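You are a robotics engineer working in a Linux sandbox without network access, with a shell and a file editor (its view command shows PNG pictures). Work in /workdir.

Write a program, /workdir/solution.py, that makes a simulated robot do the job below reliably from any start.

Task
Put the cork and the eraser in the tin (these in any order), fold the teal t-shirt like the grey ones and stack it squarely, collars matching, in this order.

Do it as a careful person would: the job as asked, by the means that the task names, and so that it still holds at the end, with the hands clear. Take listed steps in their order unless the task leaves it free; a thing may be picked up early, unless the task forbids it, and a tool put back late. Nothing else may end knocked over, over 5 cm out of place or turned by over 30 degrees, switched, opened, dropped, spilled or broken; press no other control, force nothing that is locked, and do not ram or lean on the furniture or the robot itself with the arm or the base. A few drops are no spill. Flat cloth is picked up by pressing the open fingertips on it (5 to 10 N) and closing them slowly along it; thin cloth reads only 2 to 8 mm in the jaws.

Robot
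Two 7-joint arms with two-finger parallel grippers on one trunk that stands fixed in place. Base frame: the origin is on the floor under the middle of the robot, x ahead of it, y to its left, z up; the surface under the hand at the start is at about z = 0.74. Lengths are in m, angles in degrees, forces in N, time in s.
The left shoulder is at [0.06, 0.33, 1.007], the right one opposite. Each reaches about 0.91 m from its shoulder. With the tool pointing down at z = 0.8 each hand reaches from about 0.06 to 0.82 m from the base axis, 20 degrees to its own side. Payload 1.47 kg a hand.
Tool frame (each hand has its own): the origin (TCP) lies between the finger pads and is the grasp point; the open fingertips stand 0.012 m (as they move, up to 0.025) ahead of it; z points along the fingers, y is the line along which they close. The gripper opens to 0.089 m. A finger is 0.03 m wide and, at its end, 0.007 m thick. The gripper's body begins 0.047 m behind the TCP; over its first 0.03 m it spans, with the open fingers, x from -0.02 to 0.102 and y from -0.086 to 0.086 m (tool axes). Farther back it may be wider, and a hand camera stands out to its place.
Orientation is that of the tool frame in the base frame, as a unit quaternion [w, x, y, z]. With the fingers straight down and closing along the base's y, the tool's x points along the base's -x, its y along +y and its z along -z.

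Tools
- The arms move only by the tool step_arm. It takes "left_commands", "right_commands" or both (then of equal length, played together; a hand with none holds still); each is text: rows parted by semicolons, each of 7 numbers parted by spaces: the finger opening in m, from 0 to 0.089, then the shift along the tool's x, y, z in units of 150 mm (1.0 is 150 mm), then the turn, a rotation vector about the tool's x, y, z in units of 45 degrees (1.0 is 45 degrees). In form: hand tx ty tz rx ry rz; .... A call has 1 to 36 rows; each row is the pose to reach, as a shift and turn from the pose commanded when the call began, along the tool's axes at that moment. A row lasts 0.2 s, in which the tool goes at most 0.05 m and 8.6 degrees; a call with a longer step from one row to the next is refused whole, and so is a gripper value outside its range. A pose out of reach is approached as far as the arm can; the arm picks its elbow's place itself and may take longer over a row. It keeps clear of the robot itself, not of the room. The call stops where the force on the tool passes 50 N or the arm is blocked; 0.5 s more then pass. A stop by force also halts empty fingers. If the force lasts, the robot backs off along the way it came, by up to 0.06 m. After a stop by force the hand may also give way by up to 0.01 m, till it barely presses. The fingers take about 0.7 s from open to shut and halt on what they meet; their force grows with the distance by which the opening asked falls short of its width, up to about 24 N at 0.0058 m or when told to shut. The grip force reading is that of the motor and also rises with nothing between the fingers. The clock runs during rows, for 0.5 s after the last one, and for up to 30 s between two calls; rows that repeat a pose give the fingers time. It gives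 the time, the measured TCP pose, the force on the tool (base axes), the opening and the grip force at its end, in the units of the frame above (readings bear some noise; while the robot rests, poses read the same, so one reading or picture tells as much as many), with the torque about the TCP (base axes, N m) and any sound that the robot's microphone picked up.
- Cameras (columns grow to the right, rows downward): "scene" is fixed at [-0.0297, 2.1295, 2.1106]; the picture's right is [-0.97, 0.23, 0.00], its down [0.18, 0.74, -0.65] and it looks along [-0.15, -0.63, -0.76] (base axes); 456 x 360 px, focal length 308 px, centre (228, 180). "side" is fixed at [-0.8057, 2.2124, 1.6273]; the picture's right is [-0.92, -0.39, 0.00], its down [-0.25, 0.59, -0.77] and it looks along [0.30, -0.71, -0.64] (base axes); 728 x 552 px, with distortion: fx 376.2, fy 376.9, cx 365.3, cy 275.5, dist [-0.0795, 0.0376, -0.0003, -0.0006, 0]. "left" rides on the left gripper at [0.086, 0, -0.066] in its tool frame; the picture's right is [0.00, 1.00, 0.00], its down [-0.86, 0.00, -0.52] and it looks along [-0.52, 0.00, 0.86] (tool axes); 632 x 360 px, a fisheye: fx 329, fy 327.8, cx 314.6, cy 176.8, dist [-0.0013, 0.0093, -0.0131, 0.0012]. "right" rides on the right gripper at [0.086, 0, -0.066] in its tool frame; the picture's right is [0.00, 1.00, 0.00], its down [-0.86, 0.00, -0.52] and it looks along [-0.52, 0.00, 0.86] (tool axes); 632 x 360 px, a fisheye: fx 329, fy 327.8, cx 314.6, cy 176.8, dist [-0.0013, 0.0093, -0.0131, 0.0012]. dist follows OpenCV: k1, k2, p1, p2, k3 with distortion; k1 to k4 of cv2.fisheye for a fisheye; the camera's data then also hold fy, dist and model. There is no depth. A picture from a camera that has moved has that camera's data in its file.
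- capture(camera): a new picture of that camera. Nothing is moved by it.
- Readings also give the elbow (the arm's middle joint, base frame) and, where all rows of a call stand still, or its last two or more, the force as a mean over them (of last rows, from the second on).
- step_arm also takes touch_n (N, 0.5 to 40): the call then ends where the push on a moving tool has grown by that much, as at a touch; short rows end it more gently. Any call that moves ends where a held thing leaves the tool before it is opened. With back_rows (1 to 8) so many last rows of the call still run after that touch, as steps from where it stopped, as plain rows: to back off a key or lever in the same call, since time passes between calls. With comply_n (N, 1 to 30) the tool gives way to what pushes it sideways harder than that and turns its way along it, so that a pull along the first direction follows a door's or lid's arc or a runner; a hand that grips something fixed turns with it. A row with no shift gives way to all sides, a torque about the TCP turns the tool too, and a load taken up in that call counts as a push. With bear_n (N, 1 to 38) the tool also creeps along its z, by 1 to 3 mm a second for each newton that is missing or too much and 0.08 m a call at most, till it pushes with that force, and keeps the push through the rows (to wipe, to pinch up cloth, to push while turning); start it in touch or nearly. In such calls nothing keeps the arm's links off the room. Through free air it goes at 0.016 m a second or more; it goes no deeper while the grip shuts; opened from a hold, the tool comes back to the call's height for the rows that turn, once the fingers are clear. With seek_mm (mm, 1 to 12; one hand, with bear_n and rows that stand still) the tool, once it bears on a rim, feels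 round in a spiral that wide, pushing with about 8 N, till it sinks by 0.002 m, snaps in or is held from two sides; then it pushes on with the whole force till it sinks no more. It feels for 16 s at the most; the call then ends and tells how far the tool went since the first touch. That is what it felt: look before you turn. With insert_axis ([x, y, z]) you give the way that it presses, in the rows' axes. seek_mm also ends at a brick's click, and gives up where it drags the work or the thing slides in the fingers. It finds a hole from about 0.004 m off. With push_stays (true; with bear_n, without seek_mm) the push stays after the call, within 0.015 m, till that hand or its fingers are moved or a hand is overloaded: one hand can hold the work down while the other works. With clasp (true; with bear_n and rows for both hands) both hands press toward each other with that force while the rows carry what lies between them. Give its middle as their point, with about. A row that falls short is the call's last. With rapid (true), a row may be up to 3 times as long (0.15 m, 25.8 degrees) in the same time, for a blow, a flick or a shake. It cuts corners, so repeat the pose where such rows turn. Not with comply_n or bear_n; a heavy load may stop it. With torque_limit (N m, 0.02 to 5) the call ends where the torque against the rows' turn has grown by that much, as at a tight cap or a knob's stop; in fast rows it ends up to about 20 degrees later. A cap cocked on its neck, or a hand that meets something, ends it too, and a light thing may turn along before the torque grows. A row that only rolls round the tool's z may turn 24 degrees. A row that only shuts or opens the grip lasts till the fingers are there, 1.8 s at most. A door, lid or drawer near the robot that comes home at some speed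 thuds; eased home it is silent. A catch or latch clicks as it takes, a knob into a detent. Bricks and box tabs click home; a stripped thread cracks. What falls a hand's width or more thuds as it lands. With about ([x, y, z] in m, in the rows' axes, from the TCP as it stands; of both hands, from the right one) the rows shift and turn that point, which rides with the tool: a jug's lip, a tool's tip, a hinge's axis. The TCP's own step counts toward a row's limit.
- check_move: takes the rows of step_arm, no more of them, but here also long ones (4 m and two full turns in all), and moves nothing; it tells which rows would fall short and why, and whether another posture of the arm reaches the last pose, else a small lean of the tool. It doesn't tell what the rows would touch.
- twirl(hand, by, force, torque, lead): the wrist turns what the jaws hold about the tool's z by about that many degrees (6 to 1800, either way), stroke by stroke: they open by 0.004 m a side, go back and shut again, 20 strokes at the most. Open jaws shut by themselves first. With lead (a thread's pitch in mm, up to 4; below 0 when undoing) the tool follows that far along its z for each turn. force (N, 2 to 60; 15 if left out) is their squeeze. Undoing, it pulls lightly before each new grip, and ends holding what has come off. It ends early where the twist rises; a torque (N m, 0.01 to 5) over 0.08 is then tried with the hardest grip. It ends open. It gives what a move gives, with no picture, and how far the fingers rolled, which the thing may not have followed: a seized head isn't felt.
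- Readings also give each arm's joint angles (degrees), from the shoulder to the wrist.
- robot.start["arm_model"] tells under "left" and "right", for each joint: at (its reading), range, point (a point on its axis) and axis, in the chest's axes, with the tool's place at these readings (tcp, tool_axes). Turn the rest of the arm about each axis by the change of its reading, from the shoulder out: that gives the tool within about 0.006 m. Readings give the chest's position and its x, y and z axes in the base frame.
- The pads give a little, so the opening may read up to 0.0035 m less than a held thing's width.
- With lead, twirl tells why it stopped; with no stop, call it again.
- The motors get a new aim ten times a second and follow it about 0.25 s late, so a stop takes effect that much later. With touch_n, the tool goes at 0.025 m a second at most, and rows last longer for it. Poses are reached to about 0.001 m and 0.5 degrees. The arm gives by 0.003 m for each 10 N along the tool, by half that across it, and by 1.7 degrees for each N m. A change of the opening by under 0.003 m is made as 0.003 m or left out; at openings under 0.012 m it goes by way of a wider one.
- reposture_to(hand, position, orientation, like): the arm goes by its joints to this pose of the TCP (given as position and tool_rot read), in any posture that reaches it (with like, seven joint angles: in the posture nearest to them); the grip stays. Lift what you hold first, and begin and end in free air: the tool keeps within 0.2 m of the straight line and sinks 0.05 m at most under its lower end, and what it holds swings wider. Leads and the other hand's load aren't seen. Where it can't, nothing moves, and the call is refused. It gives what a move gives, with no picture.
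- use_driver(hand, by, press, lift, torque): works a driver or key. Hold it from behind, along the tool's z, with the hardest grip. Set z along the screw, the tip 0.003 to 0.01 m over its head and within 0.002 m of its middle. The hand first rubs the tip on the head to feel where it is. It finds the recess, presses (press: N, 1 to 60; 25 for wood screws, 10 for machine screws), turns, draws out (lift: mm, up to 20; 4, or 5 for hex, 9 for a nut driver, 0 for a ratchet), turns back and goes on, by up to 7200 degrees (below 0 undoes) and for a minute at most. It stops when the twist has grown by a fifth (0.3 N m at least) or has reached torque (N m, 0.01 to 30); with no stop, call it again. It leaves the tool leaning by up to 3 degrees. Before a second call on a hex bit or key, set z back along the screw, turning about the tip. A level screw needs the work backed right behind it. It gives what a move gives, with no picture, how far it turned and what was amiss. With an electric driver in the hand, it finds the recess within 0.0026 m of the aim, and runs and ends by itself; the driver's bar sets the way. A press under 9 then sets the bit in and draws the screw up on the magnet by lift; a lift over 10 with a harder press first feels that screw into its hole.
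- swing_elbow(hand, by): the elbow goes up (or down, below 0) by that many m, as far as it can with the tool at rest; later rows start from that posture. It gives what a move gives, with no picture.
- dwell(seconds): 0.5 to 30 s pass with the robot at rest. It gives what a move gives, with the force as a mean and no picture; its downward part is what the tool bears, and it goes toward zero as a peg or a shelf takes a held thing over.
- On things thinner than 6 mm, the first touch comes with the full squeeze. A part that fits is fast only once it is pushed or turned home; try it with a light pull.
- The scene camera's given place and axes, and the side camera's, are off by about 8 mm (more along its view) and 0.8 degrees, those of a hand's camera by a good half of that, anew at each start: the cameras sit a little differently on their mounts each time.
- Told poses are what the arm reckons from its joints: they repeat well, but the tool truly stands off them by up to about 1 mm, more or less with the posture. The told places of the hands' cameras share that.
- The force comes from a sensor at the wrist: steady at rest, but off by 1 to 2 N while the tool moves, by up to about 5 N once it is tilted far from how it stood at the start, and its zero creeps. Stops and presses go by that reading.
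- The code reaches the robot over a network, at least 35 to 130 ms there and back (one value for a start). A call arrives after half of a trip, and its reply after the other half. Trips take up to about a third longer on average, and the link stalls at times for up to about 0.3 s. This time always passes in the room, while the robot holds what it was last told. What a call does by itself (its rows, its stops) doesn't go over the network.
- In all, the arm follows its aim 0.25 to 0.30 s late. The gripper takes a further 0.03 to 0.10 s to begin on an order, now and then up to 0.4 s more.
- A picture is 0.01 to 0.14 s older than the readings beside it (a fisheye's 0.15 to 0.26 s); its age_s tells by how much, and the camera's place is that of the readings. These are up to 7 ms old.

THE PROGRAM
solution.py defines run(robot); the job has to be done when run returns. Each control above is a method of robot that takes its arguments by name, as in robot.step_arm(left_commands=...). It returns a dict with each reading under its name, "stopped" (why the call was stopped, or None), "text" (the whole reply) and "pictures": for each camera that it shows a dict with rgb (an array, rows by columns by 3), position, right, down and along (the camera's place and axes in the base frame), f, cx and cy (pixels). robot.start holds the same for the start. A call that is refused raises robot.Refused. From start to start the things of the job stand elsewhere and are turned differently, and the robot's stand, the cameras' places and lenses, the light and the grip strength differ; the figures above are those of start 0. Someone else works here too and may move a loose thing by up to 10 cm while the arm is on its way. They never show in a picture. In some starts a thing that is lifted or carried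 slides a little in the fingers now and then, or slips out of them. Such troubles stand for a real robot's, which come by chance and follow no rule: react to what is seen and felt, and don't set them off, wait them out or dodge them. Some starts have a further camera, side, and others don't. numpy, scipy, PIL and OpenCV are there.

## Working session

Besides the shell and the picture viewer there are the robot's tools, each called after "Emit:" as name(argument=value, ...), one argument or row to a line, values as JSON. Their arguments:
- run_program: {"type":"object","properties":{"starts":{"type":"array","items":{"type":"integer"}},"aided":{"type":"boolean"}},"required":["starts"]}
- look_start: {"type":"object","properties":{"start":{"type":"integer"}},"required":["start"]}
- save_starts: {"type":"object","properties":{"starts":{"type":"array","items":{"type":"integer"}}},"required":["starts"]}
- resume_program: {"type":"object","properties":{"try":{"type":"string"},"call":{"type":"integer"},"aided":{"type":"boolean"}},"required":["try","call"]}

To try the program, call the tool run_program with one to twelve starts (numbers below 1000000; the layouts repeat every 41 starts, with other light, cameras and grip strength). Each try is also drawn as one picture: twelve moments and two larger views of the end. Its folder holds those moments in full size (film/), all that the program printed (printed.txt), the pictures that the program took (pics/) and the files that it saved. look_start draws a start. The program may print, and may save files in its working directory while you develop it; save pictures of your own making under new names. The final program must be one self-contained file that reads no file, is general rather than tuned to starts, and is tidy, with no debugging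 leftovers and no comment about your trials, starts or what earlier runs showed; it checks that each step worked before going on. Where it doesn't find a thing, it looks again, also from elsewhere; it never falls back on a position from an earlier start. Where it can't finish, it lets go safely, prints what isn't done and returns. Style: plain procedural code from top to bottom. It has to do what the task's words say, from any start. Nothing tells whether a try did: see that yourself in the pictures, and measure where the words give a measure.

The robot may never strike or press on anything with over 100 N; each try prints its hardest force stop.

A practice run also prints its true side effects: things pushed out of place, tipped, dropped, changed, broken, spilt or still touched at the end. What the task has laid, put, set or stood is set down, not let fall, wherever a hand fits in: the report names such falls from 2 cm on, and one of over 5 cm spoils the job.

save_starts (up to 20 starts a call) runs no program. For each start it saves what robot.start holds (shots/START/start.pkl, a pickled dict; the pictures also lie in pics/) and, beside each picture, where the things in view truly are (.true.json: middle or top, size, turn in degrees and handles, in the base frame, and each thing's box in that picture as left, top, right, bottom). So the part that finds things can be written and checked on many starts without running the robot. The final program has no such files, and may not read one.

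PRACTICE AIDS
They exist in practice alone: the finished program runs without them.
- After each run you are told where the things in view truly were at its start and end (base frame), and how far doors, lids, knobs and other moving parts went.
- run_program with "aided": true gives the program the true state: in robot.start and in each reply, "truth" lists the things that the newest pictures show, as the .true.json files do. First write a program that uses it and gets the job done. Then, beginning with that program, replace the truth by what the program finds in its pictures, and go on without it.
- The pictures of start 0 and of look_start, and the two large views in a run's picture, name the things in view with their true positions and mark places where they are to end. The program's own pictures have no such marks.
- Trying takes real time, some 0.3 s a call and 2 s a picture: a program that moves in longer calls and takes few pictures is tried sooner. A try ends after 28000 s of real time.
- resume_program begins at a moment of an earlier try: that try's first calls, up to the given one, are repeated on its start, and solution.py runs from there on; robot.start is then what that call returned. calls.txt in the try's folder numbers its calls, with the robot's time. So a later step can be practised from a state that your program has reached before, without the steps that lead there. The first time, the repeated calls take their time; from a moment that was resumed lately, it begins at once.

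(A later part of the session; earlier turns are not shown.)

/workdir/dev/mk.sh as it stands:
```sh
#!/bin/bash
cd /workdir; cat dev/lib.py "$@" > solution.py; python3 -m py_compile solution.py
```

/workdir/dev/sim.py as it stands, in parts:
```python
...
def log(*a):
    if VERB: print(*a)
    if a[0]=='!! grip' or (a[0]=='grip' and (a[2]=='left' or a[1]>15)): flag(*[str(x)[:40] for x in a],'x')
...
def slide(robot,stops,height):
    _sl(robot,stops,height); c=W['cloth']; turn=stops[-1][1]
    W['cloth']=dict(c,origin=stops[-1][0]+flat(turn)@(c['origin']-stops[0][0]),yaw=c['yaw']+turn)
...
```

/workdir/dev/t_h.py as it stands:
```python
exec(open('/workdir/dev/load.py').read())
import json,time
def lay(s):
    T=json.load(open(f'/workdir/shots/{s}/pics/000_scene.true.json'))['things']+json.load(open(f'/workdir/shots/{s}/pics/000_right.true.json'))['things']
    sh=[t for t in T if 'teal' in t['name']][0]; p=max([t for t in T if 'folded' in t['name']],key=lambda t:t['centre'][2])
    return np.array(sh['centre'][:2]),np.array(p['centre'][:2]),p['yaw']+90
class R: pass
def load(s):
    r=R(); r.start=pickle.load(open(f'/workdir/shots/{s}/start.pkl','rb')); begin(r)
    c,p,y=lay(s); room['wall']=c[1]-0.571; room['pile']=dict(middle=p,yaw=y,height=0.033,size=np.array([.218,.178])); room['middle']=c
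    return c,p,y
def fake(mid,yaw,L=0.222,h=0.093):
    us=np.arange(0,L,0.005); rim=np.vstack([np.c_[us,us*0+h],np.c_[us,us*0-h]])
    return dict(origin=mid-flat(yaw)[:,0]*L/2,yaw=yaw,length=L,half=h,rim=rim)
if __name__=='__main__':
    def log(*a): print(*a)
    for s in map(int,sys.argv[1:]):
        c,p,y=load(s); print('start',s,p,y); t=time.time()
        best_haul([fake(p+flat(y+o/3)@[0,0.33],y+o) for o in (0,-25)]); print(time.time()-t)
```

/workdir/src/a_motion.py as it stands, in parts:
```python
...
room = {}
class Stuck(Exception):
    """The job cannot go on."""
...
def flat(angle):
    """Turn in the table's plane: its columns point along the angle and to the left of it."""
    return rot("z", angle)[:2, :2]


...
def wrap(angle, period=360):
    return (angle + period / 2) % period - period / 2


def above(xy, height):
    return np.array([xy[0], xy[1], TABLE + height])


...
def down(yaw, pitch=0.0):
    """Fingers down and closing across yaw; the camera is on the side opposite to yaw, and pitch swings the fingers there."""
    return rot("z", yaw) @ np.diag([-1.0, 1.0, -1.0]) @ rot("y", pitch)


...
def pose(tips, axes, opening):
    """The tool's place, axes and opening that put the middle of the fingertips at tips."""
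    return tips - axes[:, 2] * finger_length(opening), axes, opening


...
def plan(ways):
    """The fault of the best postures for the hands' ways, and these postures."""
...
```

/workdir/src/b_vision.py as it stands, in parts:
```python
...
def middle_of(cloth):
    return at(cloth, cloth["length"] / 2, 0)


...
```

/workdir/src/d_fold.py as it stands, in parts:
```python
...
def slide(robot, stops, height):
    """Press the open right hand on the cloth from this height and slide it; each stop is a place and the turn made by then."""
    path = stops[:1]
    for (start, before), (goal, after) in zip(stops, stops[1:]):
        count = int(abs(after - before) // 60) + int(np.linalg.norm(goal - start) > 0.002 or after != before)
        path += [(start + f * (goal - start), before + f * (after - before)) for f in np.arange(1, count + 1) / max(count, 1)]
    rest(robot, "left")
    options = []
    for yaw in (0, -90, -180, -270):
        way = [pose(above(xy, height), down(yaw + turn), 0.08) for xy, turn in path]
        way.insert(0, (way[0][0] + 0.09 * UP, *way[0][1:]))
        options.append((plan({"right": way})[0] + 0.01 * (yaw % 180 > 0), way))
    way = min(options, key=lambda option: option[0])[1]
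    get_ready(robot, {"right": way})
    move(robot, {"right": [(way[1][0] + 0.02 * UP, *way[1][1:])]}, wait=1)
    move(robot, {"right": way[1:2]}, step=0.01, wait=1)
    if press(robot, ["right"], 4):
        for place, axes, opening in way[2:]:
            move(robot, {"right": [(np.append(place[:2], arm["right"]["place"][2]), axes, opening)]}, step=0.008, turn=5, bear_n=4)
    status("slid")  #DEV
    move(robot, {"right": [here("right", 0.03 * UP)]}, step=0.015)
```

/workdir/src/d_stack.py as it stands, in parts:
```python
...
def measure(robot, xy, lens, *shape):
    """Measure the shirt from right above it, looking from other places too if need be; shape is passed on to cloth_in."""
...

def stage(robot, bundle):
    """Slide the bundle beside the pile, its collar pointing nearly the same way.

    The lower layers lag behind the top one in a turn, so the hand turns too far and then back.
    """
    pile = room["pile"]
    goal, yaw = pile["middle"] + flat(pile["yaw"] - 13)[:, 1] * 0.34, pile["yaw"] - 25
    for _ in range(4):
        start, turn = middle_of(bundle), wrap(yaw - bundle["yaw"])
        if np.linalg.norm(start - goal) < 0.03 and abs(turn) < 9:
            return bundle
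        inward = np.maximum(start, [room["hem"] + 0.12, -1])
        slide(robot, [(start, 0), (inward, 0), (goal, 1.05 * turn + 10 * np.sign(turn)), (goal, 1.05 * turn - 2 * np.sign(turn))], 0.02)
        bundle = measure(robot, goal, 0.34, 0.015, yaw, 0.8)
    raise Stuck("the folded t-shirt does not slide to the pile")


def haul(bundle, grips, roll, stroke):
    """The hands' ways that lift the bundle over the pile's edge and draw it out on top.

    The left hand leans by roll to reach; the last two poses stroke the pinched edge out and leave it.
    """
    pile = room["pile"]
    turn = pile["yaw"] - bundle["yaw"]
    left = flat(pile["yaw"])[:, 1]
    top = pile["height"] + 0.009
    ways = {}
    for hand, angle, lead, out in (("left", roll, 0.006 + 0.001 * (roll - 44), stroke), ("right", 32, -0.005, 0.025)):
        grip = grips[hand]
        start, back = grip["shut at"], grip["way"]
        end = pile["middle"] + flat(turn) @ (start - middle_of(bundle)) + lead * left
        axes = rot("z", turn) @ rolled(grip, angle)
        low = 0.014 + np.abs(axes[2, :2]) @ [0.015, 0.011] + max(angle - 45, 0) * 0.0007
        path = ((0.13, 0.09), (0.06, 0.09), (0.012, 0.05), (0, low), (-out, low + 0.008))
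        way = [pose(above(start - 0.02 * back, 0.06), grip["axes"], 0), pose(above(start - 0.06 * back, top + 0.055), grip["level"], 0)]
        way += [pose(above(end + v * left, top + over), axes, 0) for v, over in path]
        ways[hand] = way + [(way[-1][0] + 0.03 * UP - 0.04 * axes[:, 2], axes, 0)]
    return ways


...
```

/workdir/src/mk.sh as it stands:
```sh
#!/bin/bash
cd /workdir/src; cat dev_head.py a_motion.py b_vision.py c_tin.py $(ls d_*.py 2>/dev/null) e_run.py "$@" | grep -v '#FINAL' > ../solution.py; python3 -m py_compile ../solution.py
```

Emit:
resume_program(
  try="051_start633761",
  call=113,
)

```text
start 633761: the program ran to its end; ended at 245 s after 14 calls; force stops 0; side effects: none; picture: runs/057_start633761/film.png
truly, at the start (base frame, m): cork middle [0.396, -0.179, 0.757], turned -78.0 degrees; tin top [0.706, -0.255, 0.744], turned -108.0 degrees; eraser middle [0.245, 0.295, 0.748], turned -155.0 degrees; teal t-shirt middle [0.471, 0.07, 0.742], its own corners (two of the hem, then the upper outer ends) [[0.24, -0.096, 0.742], [0.239, 0.237, 0.742], [0.586, 0.323, 0.743], [0.586, -0.182, 0.743]], the middle of its top edge [0.674, 0.07, 0.742], 100% lying open; folded grey t-shirt middle [0.429, -0.343, 0.771], turned -83.0 degrees; folded grey t-shirt middle [0.441, -0.334, 0.75], turned -86.0 degrees; tin middle [0.706, -0.255, 0.75], turned -108.0 degrees; palette middle [0.343, 0.433, 0.749], turned -90.0 degrees; model cradle middle [0.436, 0.46, 0.747], turned -90.0 degrees; thimble cup middle [0.27, 0.431, 0.753], turned -90.0 degrees; coal store middle [0.532, 0.49, 0.774], turned -90.0 degrees; wooden painting handle middle [0.348, 0.503, 0.768], turned -90.0 degrees
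truly, at the end (base frame, m): cork middle [0.701, -0.284, 0.761], turned -98.0 degrees; tin top [0.706, -0.255, 0.744], turned -108.0 degrees; eraser middle [0.719, -0.218, 0.752], turned -170.0 degrees; teal t-shirt middle [0.447, 0.001, 0.753], its own corners (two of the hem, then the upper outer ends) [[0.55, -0.016, 0.758], [0.522, -0.056, 0.748], [0.482, 0.028, 0.765], [0.474, 0.035, 0.765]], the middle of its top edge [0.549, -0.023, 0.751], 26% lying open; purple brush middle [0.324, 0.616, 0.756], turned 1.0 degrees; drip tray middle [0.265, 0.629, 0.746], turned -90.0 degrees; wooden painting handle middle [0.348, 0.503, 0.768], turned -90.0 degrees; thimble cup middle [0.27, 0.493, 0.753], turned -90.0 degrees; thimble cup middle [0.27, 0.431, 0.753], turned -90.0 degrees; red round brush middle [0.282, 0.822, 0.756], turned 1.0 degrees; palette middle [0.343, 0.433, 0.749], turned -90.0 degrees; red round brush middle [0.324, 0.822, 0.756], turned 1.0 degrees; folded grey t-shirt middle [0.429, -0.343, 0.771], turned -83.0 degrees; folded grey t-shirt middle [0.441, -0.334, 0.75], turned -86.0 degrees; model cradle middle [0.436, 0.46, 0.747], turned -90.0 degrees; coal store middle [0.532, 0.49, 0.774], turned -90.0 degrees
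```

```bash
cd /workdir; tail -12 runs/057_start633761/log.txt; python3 dev/rect.py s 053_start633761 054_start633761 055_start633761 056_start633761 057_start633761; python3 -c "
import cv2;i=cv2.imread('/workdir/dev/m.jpg');cv2.imwrite('/workdir/dev/m.jpg',cv2.resize(i,None,fx=1.3,fy=1.3))"
```

```text
 218.9 swing right 0.00 low 0.121 0.103 0.103 wall 0.101 stray 0.009 2
 228.7 pressed | l tip=[0.2501 0.6197 0.3147] F=[-0.2  0.6  0.1] w=0.0260 | r tip=[0.3609 0.0695 0.0078] F=[ 0.1 -0.4  3.2] w=0.0865
 238.1 slid | l tip=[0.2501 0.6197 0.3147] F=[0.3 0.5 0.4] w=0.0260 | r tip=[ 0.4787 -0.0099  0.0065] F=[-0.4  1.2  3.9] w=0.0865
 240.9 plan ['right'] 0.00 gap 0.278 wall 0.090 faults 0.00 0.00
 240.9 swing right 0.00 low 0.113 0.113 0.121 wall 0.083 stray 0.014 2
 244.5 picture v02
 244.5 cloth [0.3555 0.0374] yaw -23.5 len 0.2202 half 0.0893
 244.5    left  [90. 89. 90. 89. 96.] right [92. 89. 90. 89. 89.]
 244.5    end   [196. 210. 213. 221. 207. 200. 201. 206. 198.]
 244.5 want [ 0.4588 -0.0037] -16.9073856342539 [ 0.4564 -0.0066]
 244.5 == checkpoint staged
 244.5 == checkpoint drawn
```

View /workdir/dev/m.jpg

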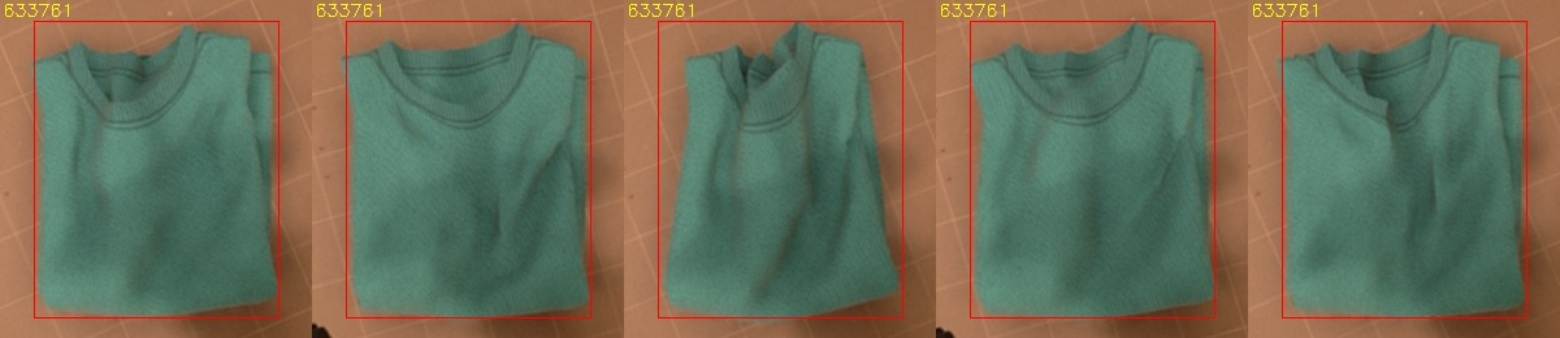

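```bash
cd /workdir; python3 - <<'E'
import re
p='src/d_stack.py'; s=open(p).read()
old=s[s.index('def stage('):s.index('def haul(')]
new='''def stage(robot, bundle):
    """Slide the bundle beside the pile, its collar pointing nearly the same way.

    The hand presses a little toward the collar, so that the top layer's free end does not swing out in the turn.
    """
    pile = room["pile"]
    goal, yaw = pile["middle"] + flat(pile["yaw"] - 13)[:, 1] * 0.34, pile["yaw"] - 25
    for _ in range(4):
        start, turn = middle_of(bundle), wrap(yaw - bundle["yaw"])
        if np.linalg.norm(start - goal) < 0.03 and abs(turn) < 9:
            return bundle
        inward = np.maximum(start, [room["hem"] + 0.12, -1])
        shift = 0.02
        _D["along"] = int(room["hem"] * 1e6) % 2; shift *= 1 - _D["along"]; log("variant along", _D["along"])  #DEV
        stops = [(xy + shift * flat(bundle["yaw"] + turned)[:, 0], 1.04 * turned) for xy, turned in ((start, 0), (inward, 0), (goal, turn))]
        slide(robot, stops, 0.02)
        bundle = measure(robot, goal, 0.34, 0.015, yaw, 0.8)
    raise Stuck("the folded t-shirt does not slide to the pile")


'''
s=s.replace(old,new); open(p,'w').write(s)
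p='src/d_fold.py'; s=open(p).read()
s=s.replace('way = [pose(above(xy, height), down(yaw + turn), 0.08) for xy, turn in path]','way = [pose(above(xy, height), down(yaw + turn), 0.087) for xy, turn in path]')
s=s.replace('''        options.append((plan({"right": way})[0] + 0.01 * (yaw % 180 > 0), way))
''','''        options.append((plan({"right": way})[0] + 0.01 * (yaw % 180 > 0), way))
        if _D.get("along"): options[-1] = (options[-1][0] + 0.02 * (yaw % 180 == 0), way)  #DEV
    log("slide options", np.round([o[0] for o in options], 2))  #DEV
''')
open(p,'w').write(s)
E
src/mk.sh; sed -n 1,60p dev/sim.py
```

```text
# offline kinematic dry run of the whole program with ideal vision
exec(open('/workdir/dev/t_h.py').read().split("if __name__")[0])
import glob,copy
OUT=[]; VERB=False
def log(*a):
    if VERB: print(*a)
    if a[0]=='!! grip' or (a[0]=='grip' and (a[2]=='left' or a[1]>15)): flag(*[str(x)[:40] for x in a],'x')
def status(*a): pass
def checkpoint(*a): pass
def dev_note(*a): pass
def flag(*a): OUT.append(W['stage']+': '+' '.join(str(x) for x in a))
W={}
def setj(h,q):
    p,t=forward(h,q[None])[:2]; arm[h].update(joints=q.copy(),place=p[0],axes=t[0])
def judge(paths,what):
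    P={h:paths.get(h,arm[h]['joints'][None]) for h in HANDS}
    g=arm_gap(balls('left',P['left']),balls('right',P['right']))
    if g<0.015: flag(what,'armgap %.3f'%g)
    for h,p in paths.items():
        w=wall_gap(h,p).min(); lim=np.array(arm[h]['model']['range']); lee=np.minimum(p-lim[:,0],lim[:,1]-p)
        if w<0.03: flag(what,h,'wall %.3f'%w)
        if lee.min()<4: flag(what,h,'limit J%d %.0f'%(lee.min(0).argmin()+1,lee.min()))
        if p[:,3].max()>J4MAX: flag(what,h,'J4 %.0f'%p[:,3].max())
J4MAX=171
def play(robot,rows,**o):
    paths={}
    for h in rows:
        q=arm[h]['joints'][None]; path=[]; worst=0
        for r in rows[h]:
            q,m=solve(h,q,r,4); path.append(q[0]); worst=max(worst,m[0])
        paths[h]=np.array(path)
        if worst>0.003: flag('rows',h,'miss %.3f'%worst)
    judge(paths,'rows')
    for h in rows:
        g=rows[h][-1][2]; setj(h,paths[h][-1]); arm[h]['place']=rows[h][-1][0].copy(); arm[h]['axes']=rows[h][-1][1]
        arm[h].update(asked=g,width=max(g,0.025 if W['stage'] in ('cork','eraser') else 0.003),force=np.array([0,0,6.]))
    return True
class Robot:
    class Refused(Exception): pass
    def reposture_to(self,hand,position,orientation,like):
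        q=np.array(like); path=np.linspace(arm[hand]['joints'],q,14); p=forward(hand,path)[0]
        a,b=p[0],p[-1]; f=np.clip((p-a)@(b-a)/max((b-a)@(b-a),1e-9),0,1); dev=np.linalg.norm(p-a-f[:,None]*(b-a),axis=1).max()
        W['swings']+=1
        if dev>0.2: W['refused']+=1; raise self.Refused()
        f=swing_fault(hand,arm[hand]['joints'],q)
        if f>0.05: flag('swing',hand,room['swing'])
        other=HANDS[hand=='left']; g=arm_gap(balls(hand,path),balls(other,arm[other]['joints'][None]))
        if g<0.0: flag('swing',hand,'armgap %.3f'%g)
        setj(hand,q); return {}
def snap(robot,hand): return None
def still_there(*a): return True
def truth(s):
    T=[]
    for f in glob.glob(f'/workdir/shots/{s}/pics/*.true.json'): T+=json.load(open(f))['things']
    return {n:[t for t in T if t['name'].startswith(n)][0] for n in ('cork','eraser','tin')}
def spot(views,name,near=None): return copy.deepcopy(W[name])
def find_tin(*a): return dict(W['tin'])
def find_pile(*a): return dict(W['pile'])
_sd=set_down
def set_down(robot,hand,xy,height):
```

```bash
cd /workdir/dev; (time python3 sim.py all 0) 2>&1 | tail -30; python3 -c "
import random
random.seed(5)
print([l+41*random.randrange(3000,24000) for l in (37,0,3,4,5,6,9,16,18,21,22,25)])
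print([l+41*random.randrange(3000,24000) for l in (29,31,32,38,40,1,2,8,10,15,17,19)])"
```

```text
13 refused 0 of 42 | cork: swing right low 0.122 0.122 0.122 wall 0.009 stray 0.013
14 refused 0 of 41 | cork: swing right low 0.121 0.121 0.121 wall 0.018 stray 0.012
18 refused 0 of 42 | cork: swing right low 0.121 0.121 0.121 wall 0.015 stray 0.016
20 refused 0 of 40 | stack: rows right wall 0.025
26 refused 0 of 40 | stack: rows right wall 0.017
33 refused 0 of 42 | cork: swing right low 0.121 0.121 0.121 wall 0.016 stray 0.015
37 refused 0 of 42 | cork: grip 16 right 37.5 x
39 refused 0 of 43 | stack: rows right wall 0.025

real	5m12.960s
user	5m11.557s
sys	0m0.135s
[959888, 466170, 604671, 835092, 161955, 748543, 457569, 192675, 333717, 275090, 622484, 753195]
[454268, 634547, 853529, 260019, 894086, 457971, 140591, 414149, 671344, 498493, 367623, 646220]
```

Emit:
run_program(
  starts=[959888,466170,604671,835092,161955,748543,457569,192675,333717,275090,622484,753195],
)

```text
start 959888: the program ran to its end; ended at 295 s after 161 calls; force stops 0; side effects: none; picture: runs/058_start959888/film.png
truly, at the start (base frame, m): cork middle [0.255, -0.208, 0.757], turned -103.0 degrees; tin top [0.698, -0.328, 0.744], turned -56.0 degrees; eraser middle [0.274, 0.293, 0.748], turned -137.0 degrees; teal t-shirt middle [0.471, 0.07, 0.742], its own corners (two of the hem, then the upper outer ends) [[0.24, -0.096, 0.742], [0.239, 0.237, 0.742], [0.586, 0.323, 0.743], [0.586, -0.182, 0.743]], the middle of its top edge [0.674, 0.07, 0.742], 100% lying open; folded grey t-shirt middle [0.403, -0.363, 0.771], turned -95.0 degrees; folded grey t-shirt middle [0.413, -0.365, 0.75], turned -98.0 degrees; tin middle [0.698, -0.328, 0.75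], turned -56.0 degrees; palette middle [0.343, 0.433, 0.749], turned -90.0 degrees; model cradle middle [0.436, 0.46, 0.747], turned -90.0 degrees; thimble cup middle [0.27, 0.431, 0.753], turned -90.0 degrees; coal store middle [0.532, 0.49, 0.774], turned -90.0 degrees
truly, at the end (base frame, m): cork middle [0.722, -0.351, 0.761], turned 43.0 degrees; tin top [0.698, -0.328, 0.744], turned -56.0 degrees; eraser middle [0.682, -0.295, 0.752], turned -177.0 degrees; teal t-shirt middle [0.395, -0.36, 0.794], its own corners (two of the hem, then the upper outer ends) [[0.489, -0.333, 0.793], [0.474, -0.396, 0.789], [0.431, -0.322, 0.803], [0.437, -0.313, 0.803]], the middle of its top edge [0.503, -0.367, 0.783], 28% lying open; folded grey t-shirt middle [0.403, -0.363, 0.771], turned -95.0 degrees; folded grey t-shirt middle [0.413, -0.365, 0.75], turned -98.0 degrees; purple brush middle [0.324, 0.616, 0.756], turned 1.0 degrees; drip tray middle [0.265, 0.629, 0.746], turned -90.0 degrees; wooden painting handle middle [0.348, 0.503, 0.768], turned -90.0 degrees; thimble cup middle [0.27, 0.493, 0.753], turned -90.0 degrees; thimble cup middle [0.27, 0.431, 0.753], turned -90.0 degrees; red round brush middle [0.282, 0.822, 0.756], turned 1.0 degrees; palette middle [0.343, 0.433, 0.749], turned -90.0 degrees; red round brush middle [0.324, 0.822, 0.756], turned 1.0 degrees; model cradle middle [0.436, 0.46, 0.747], turned -90.0 degrees; tin middle [0.698, -0.328, 0.75], turned -56.0 degrees

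start 466170: the program ran to its end; ended at 322 s after 168 calls; force stops 0; side effects: none; picture: runs/058_start466170/film.png
truly, at the start (base frame, m): cork middle [0.401, -0.205, 0.757], turned -32.0 degrees; tin top [0.754, -0.316, 0.744], turned -68.0 degrees; eraser middle [0.349, 0.251, 0.748], turned 150.0 degrees; teal t-shirt middle [0.521, 0.02, 0.742], its own corners (two of the hem, then the upper outer ends) [[0.29, -0.146, 0.742], [0.289, 0.187, 0.742], [0.636, 0.273, 0.743], [0.636, -0.232, 0.743]], the middle of its top edge [0.724, 0.02, 0.742], 100% lying open; folded grey t-shirt middle [0.426, -0.428, 0.771], turned -88.0 degrees; folded grey t-shirt middle [0.436, -0.424, 0.75], turned -91.0 degrees; palette middle [0.393, 0.383, 0.749], turned -90.0 degrees; tin middle [0.754, -0.316, 0.75], turned -68.0 degrees; model cradle middle [0.486, 0.41, 0.747], turned -90.0 degrees; thimble cup middle [0.32, 0.381, 0.753], turned -90.0 degrees; coal store middle [0.582, 0.44, 0.774], turned -90.0 degrees; wooden painting handle middle [0.398, 0.453, 0.768], turned -90.0 degrees; thimble cup middle [0.32, 0.443, 0.753], turned -90.0 degrees
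truly, at the end (base frame, m): cork middle [0.772, -0.345, 0.761], turned -55.0 degrees; tin top [0.754, -0.316, 0.744], turned -68.0 degrees; eraser middle [0.743, -0.278, 0.752], turned 5.0 degrees; teal t-shirt middle [0.419, -0.426, 0.794], its own corners (two of the hem, then the upper outer ends) [[0.512, -0.388, 0.792], [0.494, -0.465, 0.788], [0.454, -0.372, 0.799], [0.445, -0.373, 0.798]], the middle of its top edge [0.529, -0.425, 0.783], 28% lying open; folded grey t-shirt middle [0.426, -0.428, 0.771], turned -88.0 degrees; drip tray middle [0.315, 0.579, 0.746], turned -90.0 degrees; purple brush middle [0.374, 0.566, 0.756], turned 1.0 degrees; folded grey t-shirt middle [0.436, -0.424, 0.75], turned -91.0 degrees; red round brush middle [0.332, 0.772, 0.756], turned 1.0 degrees; thimble cup middle [0.32, 0.443, 0.753], turned -90.0 degrees; red round brush middle [0.374, 0.772, 0.756], turned 1.0 degrees; wooden painting handle middle [0.398, 0.453, 0.768], turned -90.0 degrees; thimble cup middle [0.32, 0.381, 0.753], turned -90.0 degrees; palette middle [0.393, 0.383, 0.749], turned -90.0 degrees; stubby brown paint pot middle [0.435, 0.877, 0.775], turned -90.0 degrees

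start 604671: the program ran to its end; ended at 315 s after 169 calls; force stops 0; side effects: none; picture: runs/058_start604671/film.png
truly, at the start (base frame, m): cork middle [0.42, -0.216, 0.757], turned -59.0 degrees; tin top [0.723, -0.368, 0.744], turned -96.0 degrees; eraser middle [0.438, 0.239, 0.748], turned 108.0 degrees; teal t-shirt middle [0.521, 0.02, 0.742], its own corners (two of the hem, then the upper outer ends) [[0.29, -0.146, 0.742], [0.289, 0.187, 0.742], [0.636, 0.273, 0.743], [0.636, -0.232, 0.743]], the middle of its top edge [0.724, 0.02, 0.742], 100% lying open; folded grey t-shirt middle [0.449, -0.424, 0.771], turned -86.0 degrees; folded grey t-shirt middle [0.462, -0.418, 0.75], turned -89.0 degrees; palette middle [0.393, 0.383, 0.749], turned -90.0 degrees; thimble cup middle [0.32, 0.381, 0.753], turned -90.0 degrees
truly, at the end (base frame, m): cork middle [0.72, -0.396, 0.761], turned -83.0 degrees; tin top [0.723, -0.368, 0.744], turned -96.0 degrees; eraser middle [0.728, -0.33, 0.752], turned 0.0 degrees; teal t-shirt middle [0.445, -0.418, 0.794], its own corners (two of the hem, then the upper outer ends) [[0.547, -0.381, 0.792], [0.536, -0.448, 0.79], [0.462, -0.374, 0.8], [0.456, -0.354, 0.805]], the middle of its top edge [0.548, -0.405, 0.791], 28% lying open; folded grey t-shirt middle [0.449, -0.424, 0.771], turned -86.0 degrees; drip tray middle [0.315, 0.579, 0.746], turned -90.0 degrees; purple brush middle [0.374, 0.566, 0.756], turned 1.0 degrees; folded grey t-shirt middle [0.462, -0.418, 0.75], turned -89.0 degrees; red round brush middle [0.332, 0.772, 0.756], turned 1.0 degrees; thimble cup middle [0.32, 0.443, 0.753], turned -90.0 degrees; red round brush middle [0.374, 0.772, 0.756], turned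 1.0 degrees; wooden painting handle middle [0.398, 0.453, 0.768], turned -90.0 degrees; thimble cup middle [0.32, 0.381, 0.753], turned -90.0 degrees; palette middle [0.393, 0.383, 0.749], turned -90.0 degrees; stubby brown paint pot middle [0.435, 0.877, 0.775], turned -90.0 degrees

start 835092: the program ran to its end; ended at 296 s after 159 calls; force stops 0; side effects: none; picture: runs/058_start835092/film.png
truly, at the start (base frame, m): cork middle [0.368, -0.191, 0.757], turned -69.0 degrees; tin top [0.693, -0.264, 0.744], turned -106.0 degrees; eraser middle [0.452, 0.342, 0.748], turned -131.0 degrees; teal t-shirt middle [0.471, 0.07, 0.742], its own corners (two of the hem, then the upper outer ends) [[0.24, -0.096, 0.742], [0.239, 0.237, 0.742], [0.586, 0.323, 0.743], [0.586, -0.182, 0.743]], the middle of its top edge [0.674, 0.07, 0.742], 100% lying open; folded grey t-shirt middle [0.386, -0.371, 0.771], turned -93.0 degrees; folded grey t-shirt middle [0.396, -0.371, 0.75], turned -95.0 degrees; coal store middle [0.532, 0.49, 0.774], turned -90.0 degrees; model cradle middle [0.436, 0.46, 0.747], turned -90.0 degrees; tin middle [0.693, -0.264, 0.75], turned -106.0 degrees; palette middle [0.343, 0.433, 0.749], turned -90.0 degrees; wooden painting handle middle [0.348, 0.503, 0.768], turned -90.0 degrees; thimble cup middle [0.27, 0.431, 0.753], turned -90.0 degrees; thimble cup middle [0.27, 0.493, 0.753], turned -90.0 degrees
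truly, at the end (base frame, m): cork middle [0.682, -0.297, 0.761], turned -90.0 degrees; tin top [0.694, -0.264, 0.744], turned -107.0 degrees; eraser middle [0.702, -0.227, 0.752], turned -171.0 degrees; teal t-shirt middle [0.383, -0.367, 0.794], its own corners (two of the hem, then the upper outer ends) [[0.484, -0.337, 0.792], [0.474, -0.399, 0.791], [0.409, -0.32, 0.8], [0.404, -0.303, 0.804]], the middle of its top edge [0.488, -0.37, 0.789], 27% lying open; folded grey t-shirt middle [0.386, -0.371, 0.771], turned -93.0 degrees; folded grey t-shirt middle [0.396, -0.371, 0.75], turned -95.0 degrees; purple brush middle [0.324, 0.616, 0.756], turned 1.0 degrees; drip tray middle [0.265, 0.629, 0.746], turned -90.0 degrees; wooden painting handle middle [0.348, 0.503, 0.768], turned -90.0 degrees; thimble cup middle [0.27, 0.493, 0.753], turned -90.0 degrees; thimble cup middle [0.27, 0.431, 0.753], turned -90.0 degrees; red round brush middle [0.282, 0.822, 0.756], turned 1.0 degrees; palette middle [0.343, 0.433, 0.749], turned -90.0 degrees; red round brush middle [0.324, 0.822, 0.756], turned 1.0 degrees; model cradle middle [0.436, 0.46, 0.747], turned -90.0 degrees; tin middle [0.694, -0.264, 0.75], turned -107.0 degrees

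start 161955: the program ran to its end; ended at 310 s after 166 calls; force stops 0; side effects: none; picture: runs/058_start161955/film.png
truly, at the start (base frame, m): cork middle [0.487, -0.246, 0.757], turned 168.0 degrees; tin top [0.705, -0.346, 0.744], turned -80.0 degrees; eraser middle [0.38, 0.256, 0.748], turned 18.0 degrees; teal t-shirt middle [0.521, 0.02, 0.742], its own corners (two of the hem, then the upper outer ends) [[0.29, -0.146, 0.742], [0.289, 0.187, 0.742], [0.636, 0.273, 0.743], [0.636, -0.232, 0.743]], the middle of its top edge [0.724, 0.02, 0.742], 100% lying open; folded grey t-shirt middle [0.399, -0.413, 0.771], turned -92.0 degrees; folded grey t-shirt middle [0.409, -0.412, 0.75], turned -94.0 degrees; tin middle [0.705, -0.346, 0.75], turned -80.0 degrees; palette middle [0.393, 0.383, 0.749], turned -90.0 degrees; model cradle middle [0.486, 0.41, 0.747], turned -90.0 degrees; thimble cup middle [0.32, 0.381, 0.753], turned -90.0 degrees; coal store middle [0.582, 0.44, 0.774], turned -90.0 degrees; wooden painting handle middle [0.398, 0.453, 0.768], turned -90.0 degrees
truly, at the end (base frame, m): cork middle [0.711, -0.378, 0.761], turned 152.0 degrees; tin top [0.705, -0.346, 0.744], turned -80.0 degrees; eraser middle [0.702, -0.307, 0.752], turned 2.0 degrees; teal t-shirt middle [0.393, -0.412, 0.793], its own corners (two of the hem, then the upper outer ends) [[0.495, -0.387, 0.791], [0.477, -0.453, 0.79], [0.424, -0.361, 0.808], [0.426, -0.355, 0.804]], the middle of its top edge [0.5, -0.427, 0.787], 27% lying open; folded grey t-shirt middle [0.399, -0.413, 0.771], turned -92.0 degrees; folded grey t-shirt middle [0.409, -0.412, 0.75], turned -94.0 degrees; drip tray middle [0.315, 0.579, 0.746], turned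 -90.0 degrees; purple brush middle [0.374, 0.566, 0.756], turned 1.0 degrees; red round brush middle [0.332, 0.772, 0.756], turned 1.0 degrees; thimble cup middle [0.32, 0.443, 0.753], turned -90.0 degrees; red round brush middle [0.374, 0.772, 0.756], turned 1.0 degrees; wooden painting handle middle [0.398, 0.453, 0.768], turned -90.0 degrees; thimble cup middle [0.32, 0.381, 0.753], turned -90.0 degrees; palette middle [0.393, 0.383, 0.749], turned -90.0 degrees; stubby brown paint pot middle [0.435, 0.877, 0.775], turned -90.0 degrees; tin middle [0.705, -0.346, 0.75], turned -80.0 degrees

start 748543: the program ran to its end; ended at 301 s after 159 calls; force stops 0; side effects: none; picture: runs/058_start748543/film.png
truly, at the start (base frame, m): cork middle [0.467, -0.181, 0.757], turned -3.0 degrees; tin top [0.648, -0.386, 0.744], turned -112.0 degrees; eraser middle [0.38, 0.222, 0.748], turned 20.0 degrees; teal t-shirt middle [0.471, 0.02, 0.742], its own corners (two of the hem, then the upper outer ends) [[0.24, -0.146, 0.742], [0.239, 0.187, 0.742], [0.586, 0.273, 0.743], [0.586, -0.232, 0.743]], the middle of its top edge [0.674, 0.02, 0.742], 100% lying open; folded grey t-shirt middle [0.378, -0.423, 0.771], turned -88.0 degrees; folded grey t-shirt middle [0.388, -0.419, 0.75], turned -91.0 degrees; tin middle [0.648, -0.386, 0.75], turned -112.0 degrees; palette middle [0.343, 0.383, 0.749], turned -90.0 degrees; thimble cup middle [0.27, 0.381, 0.753], turned -90.0 degrees; model cradle middle [0.436, 0.41, 0.747], turned -90.0 degrees
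truly, at the end (base frame, m): cork middle [0.638, -0.414, 0.761], turned -31.0 degrees; tin top [0.648, -0.386, 0.744], turned -112.0 degrees; eraser middle [0.662, -0.351, 0.752], turned -2.0 degrees; teal t-shirt middle [0.373, -0.421, 0.795], its own corners (two of the hem, then the upper outer ends) [[0.475, -0.384, 0.795], [0.461, -0.448, 0.793], [0.41, -0.373, 0.808], [0.398, -0.376, 0.806]], the middle of its top edge [0.478, -0.412, 0.79], 27% lying open; folded grey t-shirt middle [0.378, -0.423, 0.771], turned -88.0 degrees; purple brush middle [0.324, 0.566, 0.756], turned 1.0 degrees; drip tray middle [0.265, 0.579, 0.746], turned -90.0 degrees; folded grey t-shirt middle [0.388, -0.419, 0.75], turned -91.0 degrees; red round brush middle [0.282, 0.772, 0.756], turned 1.0 degrees; red round brush middle [0.324, 0.772, 0.756], turned 1.0 degrees; wooden painting handle middle [0.348, 0.453, 0.768], turned -90.0 degrees; thimble cup middle [0.27, 0.443, 0.753], turned -90.0 degrees; thimble cup middle [0.27, 0.381, 0.753], turned -90.0 degrees; palette middle [0.343, 0.383, 0.749], turned -90.0 degrees; tin middle [0.648, -0.386, 0.75], turned -112.0 degrees; stubby brown paint pot middle [0.385, 0.877, 0.775], turned -90.0 degrees

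start 457569: the program ran to its end; ended at 321 s after 166 calls; force stops 0; side effects: none; picture: runs/058_start457569/film.png
truly, at the start (base frame, m): cork middle [0.51, -0.207, 0.757], turned -146.0 degrees; tin top [0.736, -0.343, 0.744], turned -59.0 degrees; eraser middle [0.346, 0.354, 0.748], turned -172.0 degrees; teal t-shirt middle [0.521, 0.07, 0.742], its own corners (two of the hem, then the upper outer ends) [[0.29, -0.097, 0.742], [0.29, 0.236, 0.742], [0.636, 0.322, 0.743], [0.636, -0.182, 0.743]], the middle of its top edge [0.724, 0.07, 0.742], 100% lying open; folded grey t-shirt middle [0.444, -0.377, 0.771], turned -88.0 degrees; folded grey t-shirt middle [0.455, -0.372, 0.75], turned -90.0 degrees; palette middle [0.393, 0.433, 0.749], turned -90.0 degrees; thimble cup middle [0.32, 0.431, 0.753], turned -90.0 degrees; model cradle middle [0.486, 0.46, 0.747], turned -90.0 degrees
truly, at the end (base frame, m): cork middle [0.755, -0.367, 0.761], turned -165.0 degrees; tin top [0.736, -0.343, 0.744], turned -59.0 degrees; eraser middle [0.719, -0.306, 0.752], turned -178.0 degrees; teal t-shirt middle [0.44, -0.382, 0.794], its own corners (two of the hem, then the upper outer ends) [[0.54, -0.359, 0.792], [0.53, -0.421, 0.791], [0.475, -0.336, 0.796], [0.464, -0.361, 0.803]], the middle of its top edge [0.547, -0.382, 0.79], 27% lying open; folded grey t-shirt middle [0.444, -0.377, 0.771], turned -88.0 degrees; folded grey t-shirt middle [0.455, -0.372, 0.75], turned -90.0 degrees; drip tray middle [0.315, 0.629, 0.746], turned -90.0 degrees; purple brush middle [0.374, 0.616, 0.756], turned 1.0 degrees; thimble cup middle [0.32, 0.493, 0.753], turned -90.0 degrees; wooden painting handle middle [0.398, 0.503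, 0.768], turned -90.0 degrees; thimble cup middle [0.32, 0.431, 0.753], turned -90.0 degrees; red round brush middle [0.332, 0.822, 0.756], turned 1.0 degrees; red round brush middle [0.374, 0.822, 0.756], turned 1.0 degrees; palette middle [0.393, 0.433, 0.749], turned -90.0 degrees; model cradle middle [0.486, 0.46, 0.747], turned -90.0 degrees

start 192675: the program ran to its end; ended at 298 s after 158 calls; force stops 0; side effects: none; picture: runs/058_start192675/film.png
truly, at the start (base frame, m): cork middle [0.324, -0.216, 0.757], turned 66.0 degrees; tin top [0.691, -0.373, 0.744], turned -103.0 degrees; eraser middle [0.393, 0.235, 0.748], turned 66.0 degrees; teal t-shirt middle [0.471, 0.02, 0.742], its own corners (two of the hem, then the upper outer ends) [[0.24, -0.147, 0.742], [0.24, 0.186, 0.742], [0.586, 0.272, 0.743], [0.586, -0.232, 0.743]], the middle of its top edge [0.674, 0.02, 0.742], 100% lying open; folded grey t-shirt middle [0.386, -0.427, 0.771], turned -89.0 degrees; folded grey t-shirt middle [0.396, -0.424, 0.75], turned -92.0 degrees; tin middle [0.691, -0.373, 0.75], turned -103.0 degrees; palette middle [0.343, 0.383, 0.749], turned -90.0 degrees; model cradle middle [0.436, 0.41, 0.747], turned -90.0 degrees; thimble cup middle [0.27, 0.381, 0.753], turned -90.0 degrees; coal store middle [0.532, 0.44, 0.774], turned -90.0 degrees; wooden painting handle middle [0.348, 0.453, 0.768], turned -90.0 degrees
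truly, at the end (base frame, m): cork middle [0.682, -0.408, 0.761], turned 35.0 degrees; tin top [0.691, -0.373, 0.744], turned -103.0 degrees; eraser middle [0.702, -0.336, 0.752], turned 0.0 degrees; teal t-shirt middle [0.379, -0.43, 0.793], its own corners (two of the hem, then the upper outer ends) [[0.475, -0.397, 0.792], [0.474, -0.461, 0.79], [0.402, -0.374, 0.804], [0.401, -0.372, 0.802]], the middle of its top edge [0.488, -0.422, 0.788], 28% lying open; purple brush middle [0.324, 0.566, 0.756], turned 1.0 degrees; folded grey t-shirt middle [0.386, -0.427, 0.771], turned -89.0 degrees; drip tray middle [0.265, 0.579, 0.746], turned -90.0 degrees; folded grey t-shirt middle [0.396, -0.424, 0.75], turned -92.0 degrees; red round brush middle [0.282, 0.772, 0.756], turned 1.0 degrees; red round brush middle [0.324, 0.772, 0.756], turned 1.0 degrees; wooden painting handle middle [0.348, 0.453, 0.768], turned -90.0 degrees; thimble cup middle [0.27, 0.443, 0.753], turned -90.0 degrees; thimble cup middle [0.27, 0.381, 0.753], turned -90.0 degrees; palette middle [0.343, 0.383, 0.749], turned -90.0 degrees; stubby brown paint pot middle [0.385, 0.877, 0.775], turned -90.0 degrees; model cradle middle [0.436, 0.41, 0.747], turned -90.0 degrees

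start 333717: the program ran to its end; ended at 294 s after 160 calls; force stops 0; side effects: none; picture: runs/058_start333717/film.png
truly, at the start (base frame, m): cork middle [0.294, -0.181, 0.757], turned 57.0 degrees; tin top [0.683, -0.309, 0.744], turned -71.0 degrees; eraser middle [0.4, 0.349, 0.748], turned -103.0 degrees; teal t-shirt middle [0.471, 0.07, 0.742], its own corners (two of the hem, then the upper outer ends) [[0.24, -0.096, 0.742], [0.239, 0.237, 0.742], [0.586, 0.323, 0.743], [0.586, -0.182, 0.743]], the middle of its top edge [0.674, 0.07, 0.742], 100% lying open; folded grey t-shirt middle [0.393, -0.374, 0.771], turned -87.0 degrees; folded grey t-shirt middle [0.404, -0.368, 0.75], turned -89.0 degrees; tin middle [0.683, -0.309, 0.75], turned -71.0 degrees; palette middle [0.343, 0.433, 0.749], turned -90.0 degrees; model cradle middle [0.436, 0.46, 0.747], turned -90.0 degrees
truly, at the end (base frame, m): cork middle [0.695, -0.336, 0.761], turned 24.0 degrees; tin top [0.683, -0.309, 0.744], turned -71.0 degrees; eraser middle [0.674, -0.271, 0.752], turned -175.0 degrees; teal t-shirt middle [0.386, -0.371, 0.793], its own corners (two of the hem, then the upper outer ends) [[0.481, -0.33, 0.791], [0.478, -0.396, 0.79], [0.405, -0.311, 0.8], [0.406, -0.319, 0.798]], the middle of its top edge [0.494, -0.358, 0.789], 27% lying open; folded grey t-shirt middle [0.393, -0.374, 0.771], turned -87.0 degrees; folded grey t-shirt middle [0.404, -0.368, 0.75], turned -89.0 degrees; purple brush middle [0.324, 0.616, 0.756], turned 1.0 degrees; drip tray middle [0.265, 0.629, 0.746], turned -90.0 degrees; wooden painting handle middle [0.348, 0.503, 0.768], turned -90.0 degrees; thimble cup middle [0.27, 0.493, 0.753], turned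 -90.0 degrees; thimble cup middle [0.27, 0.431, 0.753], turned -90.0 degrees; red round brush middle [0.282, 0.822, 0.756], turned 1.0 degrees; palette middle [0.343, 0.433, 0.749], turned -90.0 degrees; red round brush middle [0.324, 0.822, 0.756], turned 1.0 degrees; model cradle middle [0.436, 0.46, 0.747], turned -90.0 degrees; tin middle [0.683, -0.309, 0.75], turned -71.0 degrees

start 275090: the program ran to its end; ended at 314 s after 167 calls; force stops 0; side effects: none; picture: runs/058_start275090/film.png
truly, at the start (base frame, m): cork middle [0.372, -0.227, 0.757], turned -14.0 degrees; tin top [0.726, -0.399, 0.744], turned -105.0 degrees; eraser middle [0.515, 0.256, 0.748], turned -84.0 degrees; teal t-shirt middle [0.521, 0.02, 0.742], its own corners (two of the hem, then the upper outer ends) [[0.29, -0.147, 0.742], [0.29, 0.186, 0.742], [0.636, 0.272, 0.743], [0.636, -0.232, 0.743]], the middle of its top edge [0.724, 0.02, 0.742], 100% lying open; folded grey t-shirt middle [0.436, -0.425, 0.771], turned -89.0 degrees; folded grey t-shirt middle [0.446, -0.421, 0.75], turned -91.0 degrees; palette middle [0.393, 0.383, 0.749], turned -90.0 degrees; thimble cup middle [0.32, 0.381, 0.753], turned -90.0 degrees; model cradle middle [0.486, 0.41, 0.747], turned -90.0 degrees; wooden painting handle middle [0.398, 0.453, 0.768], turned -90.0 degrees; coal store middle [0.582, 0.44, 0.774], turned -90.0 degrees; thimble cup middle [0.32, 0.443, 0.753], turned -90.0 degrees; tin middle [0.726, -0.399, 0.75], turned -105.0 degrees
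truly, at the end (base frame, m): cork middle [0.717, -0.428, 0.761], turned -41.0 degrees; tin top [0.726, -0.399, 0.744], turned -105.0 degrees; eraser middle [0.732, -0.358, 0.752], turned 178.0 degrees; teal t-shirt middle [0.428, -0.425, 0.794], its own corners (two of the hem, then the upper outer ends) [[0.527, -0.394, 0.792], [0.52, -0.454, 0.791], [0.452, -0.37, 0.809], [0.446, -0.386, 0.808]], the middle of its top edge [0.535, -0.42, 0.789], 28% lying open; folded grey t-shirt middle [0.436, -0.425, 0.771], turned -89.0 degrees; drip tray middle [0.315, 0.579, 0.746], turned -90.0 degrees; purple brush middle [0.374, 0.566, 0.756], turned 1.0 degrees; folded grey t-shirt middle [0.446, -0.421, 0.75], turned -91.0 degrees; red round brush middle [0.332, 0.772, 0.756], turned 1.0 degrees; thimble cup middle [0.32, 0.443, 0.753], turned -90.0 degrees; red round brush middle [0.374, 0.772, 0.756], turned 1.0 degrees; wooden painting handle middle [0.398, 0.453, 0.768], turned -90.0 degrees; thimble cup middle [0.32, 0.381, 0.753], turned -90.0 degrees; palette middle [0.393, 0.383, 0.749], turned -90.0 degrees; stubby brown paint pot middle [0.435, 0.877, 0.775], turned -90.0 degrees

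start 622484: the program ran to its end; ended at 310 s after 167 calls; force stops 0; side effects: none; picture: runs/058_start622484/film.png
truly, at the start (base frame, m): cork middle [0.383, -0.211, 0.757], turned -99.0 degrees; tin top [0.696, -0.364, 0.744], turned -111.0 degrees; eraser middle [0.532, 0.272, 0.748], turned -77.0 degrees; teal t-shirt middle [0.521, 0.02, 0.742], its own corners (two of the hem, then the upper outer ends) [[0.29, -0.147, 0.742], [0.29, 0.186, 0.742], [0.636, 0.272, 0.743], [0.636, -0.232, 0.743]], the middle of its top edge [0.724, 0.02, 0.742], 100% lying open; folded grey t-shirt middle [0.404, -0.409, 0.771], turned -83.0 degrees; folded grey t-shirt middle [0.416, -0.4, 0.75], turned -86.0 degrees; palette middle [0.393, 0.383, 0.749], turned -90.0 degrees; thimble cup middle [0.32, 0.381, 0.753], turned -90.0 degrees; model cradle middle [0.486, 0.41, 0.747], turned -90.0 degrees; wooden painting handle middle [0.398, 0.453, 0.768], turned -90.0 degrees; coal store middle [0.582, 0.44, 0.774], turned -90.0 degrees; tin middle [0.696, -0.364, 0.75], turned -111.0 degrees
truly, at the end (base frame, m): cork middle [0.684, -0.389, 0.761], turned -125.0 degrees; tin top [0.696, -0.364, 0.744], turned -111.0 degrees; eraser middle [0.707, -0.325, 0.752], turned -180.0 degrees; teal t-shirt middle [0.394, -0.411, 0.794], its own corners (two of the hem, then the upper outer ends) [[0.478, -0.353, 0.791], [0.484, -0.444, 0.79], [0.42, -0.353, 0.803], [0.415, -0.354, 0.8]], the middle of its top edge [0.504, -0.403, 0.783], 28% lying open; folded grey t-shirt middle [0.404, -0.409, 0.771], turned -83.0 degrees; folded grey t-shirt middle [0.416, -0.4, 0.75], turned -86.0 degrees; drip tray middle [0.315, 0.579, 0.746], turned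 -90.0 degrees; purple brush middle [0.374, 0.566, 0.756], turned 1.0 degrees; red round brush middle [0.332, 0.772, 0.756], turned 1.0 degrees; thimble cup middle [0.32, 0.443, 0.753], turned -90.0 degrees; red round brush middle [0.374, 0.772, 0.756], turned 1.0 degrees; wooden painting handle middle [0.398, 0.453, 0.768], turned -90.0 degrees; thimble cup middle [0.32, 0.381, 0.753], turned -90.0 degrees; palette middle [0.393, 0.383, 0.749], turned -90.0 degrees; stubby brown paint pot middle [0.435, 0.877, 0.775], turned -90.0 degrees; tin middle [0.696, -0.364, 0.75], turned -111.0 degrees

start 753195: the program ran to its end; ended at 310 s after 167 calls; force stops 0; side effects: none; picture: runs/058_start753195/film.png
truly, at the start (base frame, m): cork middle [0.397, -0.174, 0.757], turned -127.0 degrees; tin top [0.719, -0.325, 0.744], turned -104.0 degrees; eraser middle [0.301, 0.333, 0.748], turned 162.0 degrees; teal t-shirt middle [0.521, 0.02, 0.742], its own corners (two of the hem, then the upper outer ends) [[0.29, -0.146, 0.742], [0.289, 0.187, 0.742], [0.636, 0.273, 0.743], [0.636, -0.232, 0.743]], the middle of its top edge [0.724, 0.02, 0.742], 100% lying open; folded grey t-shirt middle [0.45, -0.418, 0.771], turned -91.0 degrees; palette middle [0.393, 0.383, 0.749], turned -90.0 degrees; folded grey t-shirt middle [0.46, -0.417, 0.75], turned -94.0 degrees; thimble cup middle [0.32, 0.381, 0.753], turned -90.0 degrees; model cradle middle [0.486, 0.41, 0.747], turned -90.0 degrees; wooden painting handle middle [0.398, 0.453, 0.768], turned -90.0 degrees; coal store middle [0.582, 0.44, 0.774], turned -90.0 degrees; thimble cup middle [0.32, 0.443, 0.753], turned -90.0 degrees; tin middle [0.719, -0.325, 0.75], turned -104.0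 degrees
truly, at the end (base frame, m): cork middle [0.71, -0.354, 0.761], turned -153.0 degrees; tin top [0.719, -0.325, 0.744], turned -104.0 degrees; eraser middle [0.725, -0.287, 0.752], turned 94.0 degrees; teal t-shirt middle [0.447, -0.417, 0.793], its own corners (two of the hem, then the upper outer ends) [[0.55, -0.392, 0.792], [0.539, -0.448, 0.791], [0.472, -0.37, 0.8], [0.453, -0.351, 0.802]], the middle of its top edge [0.552, -0.421, 0.79], 27% lying open; folded grey t-shirt middle [0.45, -0.418, 0.771], turned -91.0 degrees; drip tray middle [0.315, 0.579, 0.746], turned -90.0 degrees; purple brush middle [0.374, 0.566, 0.756], turned 1.0 degrees; folded grey t-shirt middle [0.46, -0.417, 0.75], turned -94.0 degrees; red round brush middle [0.332, 0.772, 0.756], turned 1.0 degrees; thimble cup middle [0.32, 0.443, 0.753], turned -90.0 degrees; red round brush middle [0.374, 0.772, 0.756], turned 1.0 degrees; wooden painting handle middle [0.398, 0.453, 0.768], turned -90.0 degrees; thimble cup middle [0.32, 0.381, 0.753], turned -90.0 degrees; palette middle [0.393, 0.383, 0.749], turned -90.0 degrees; stubby brown paint pot middle [0.435, 0.877, 0.775], turned -90.0 degrees; tin middle [0.719, -0.325, 0.75], turned -104.0 degrees
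```

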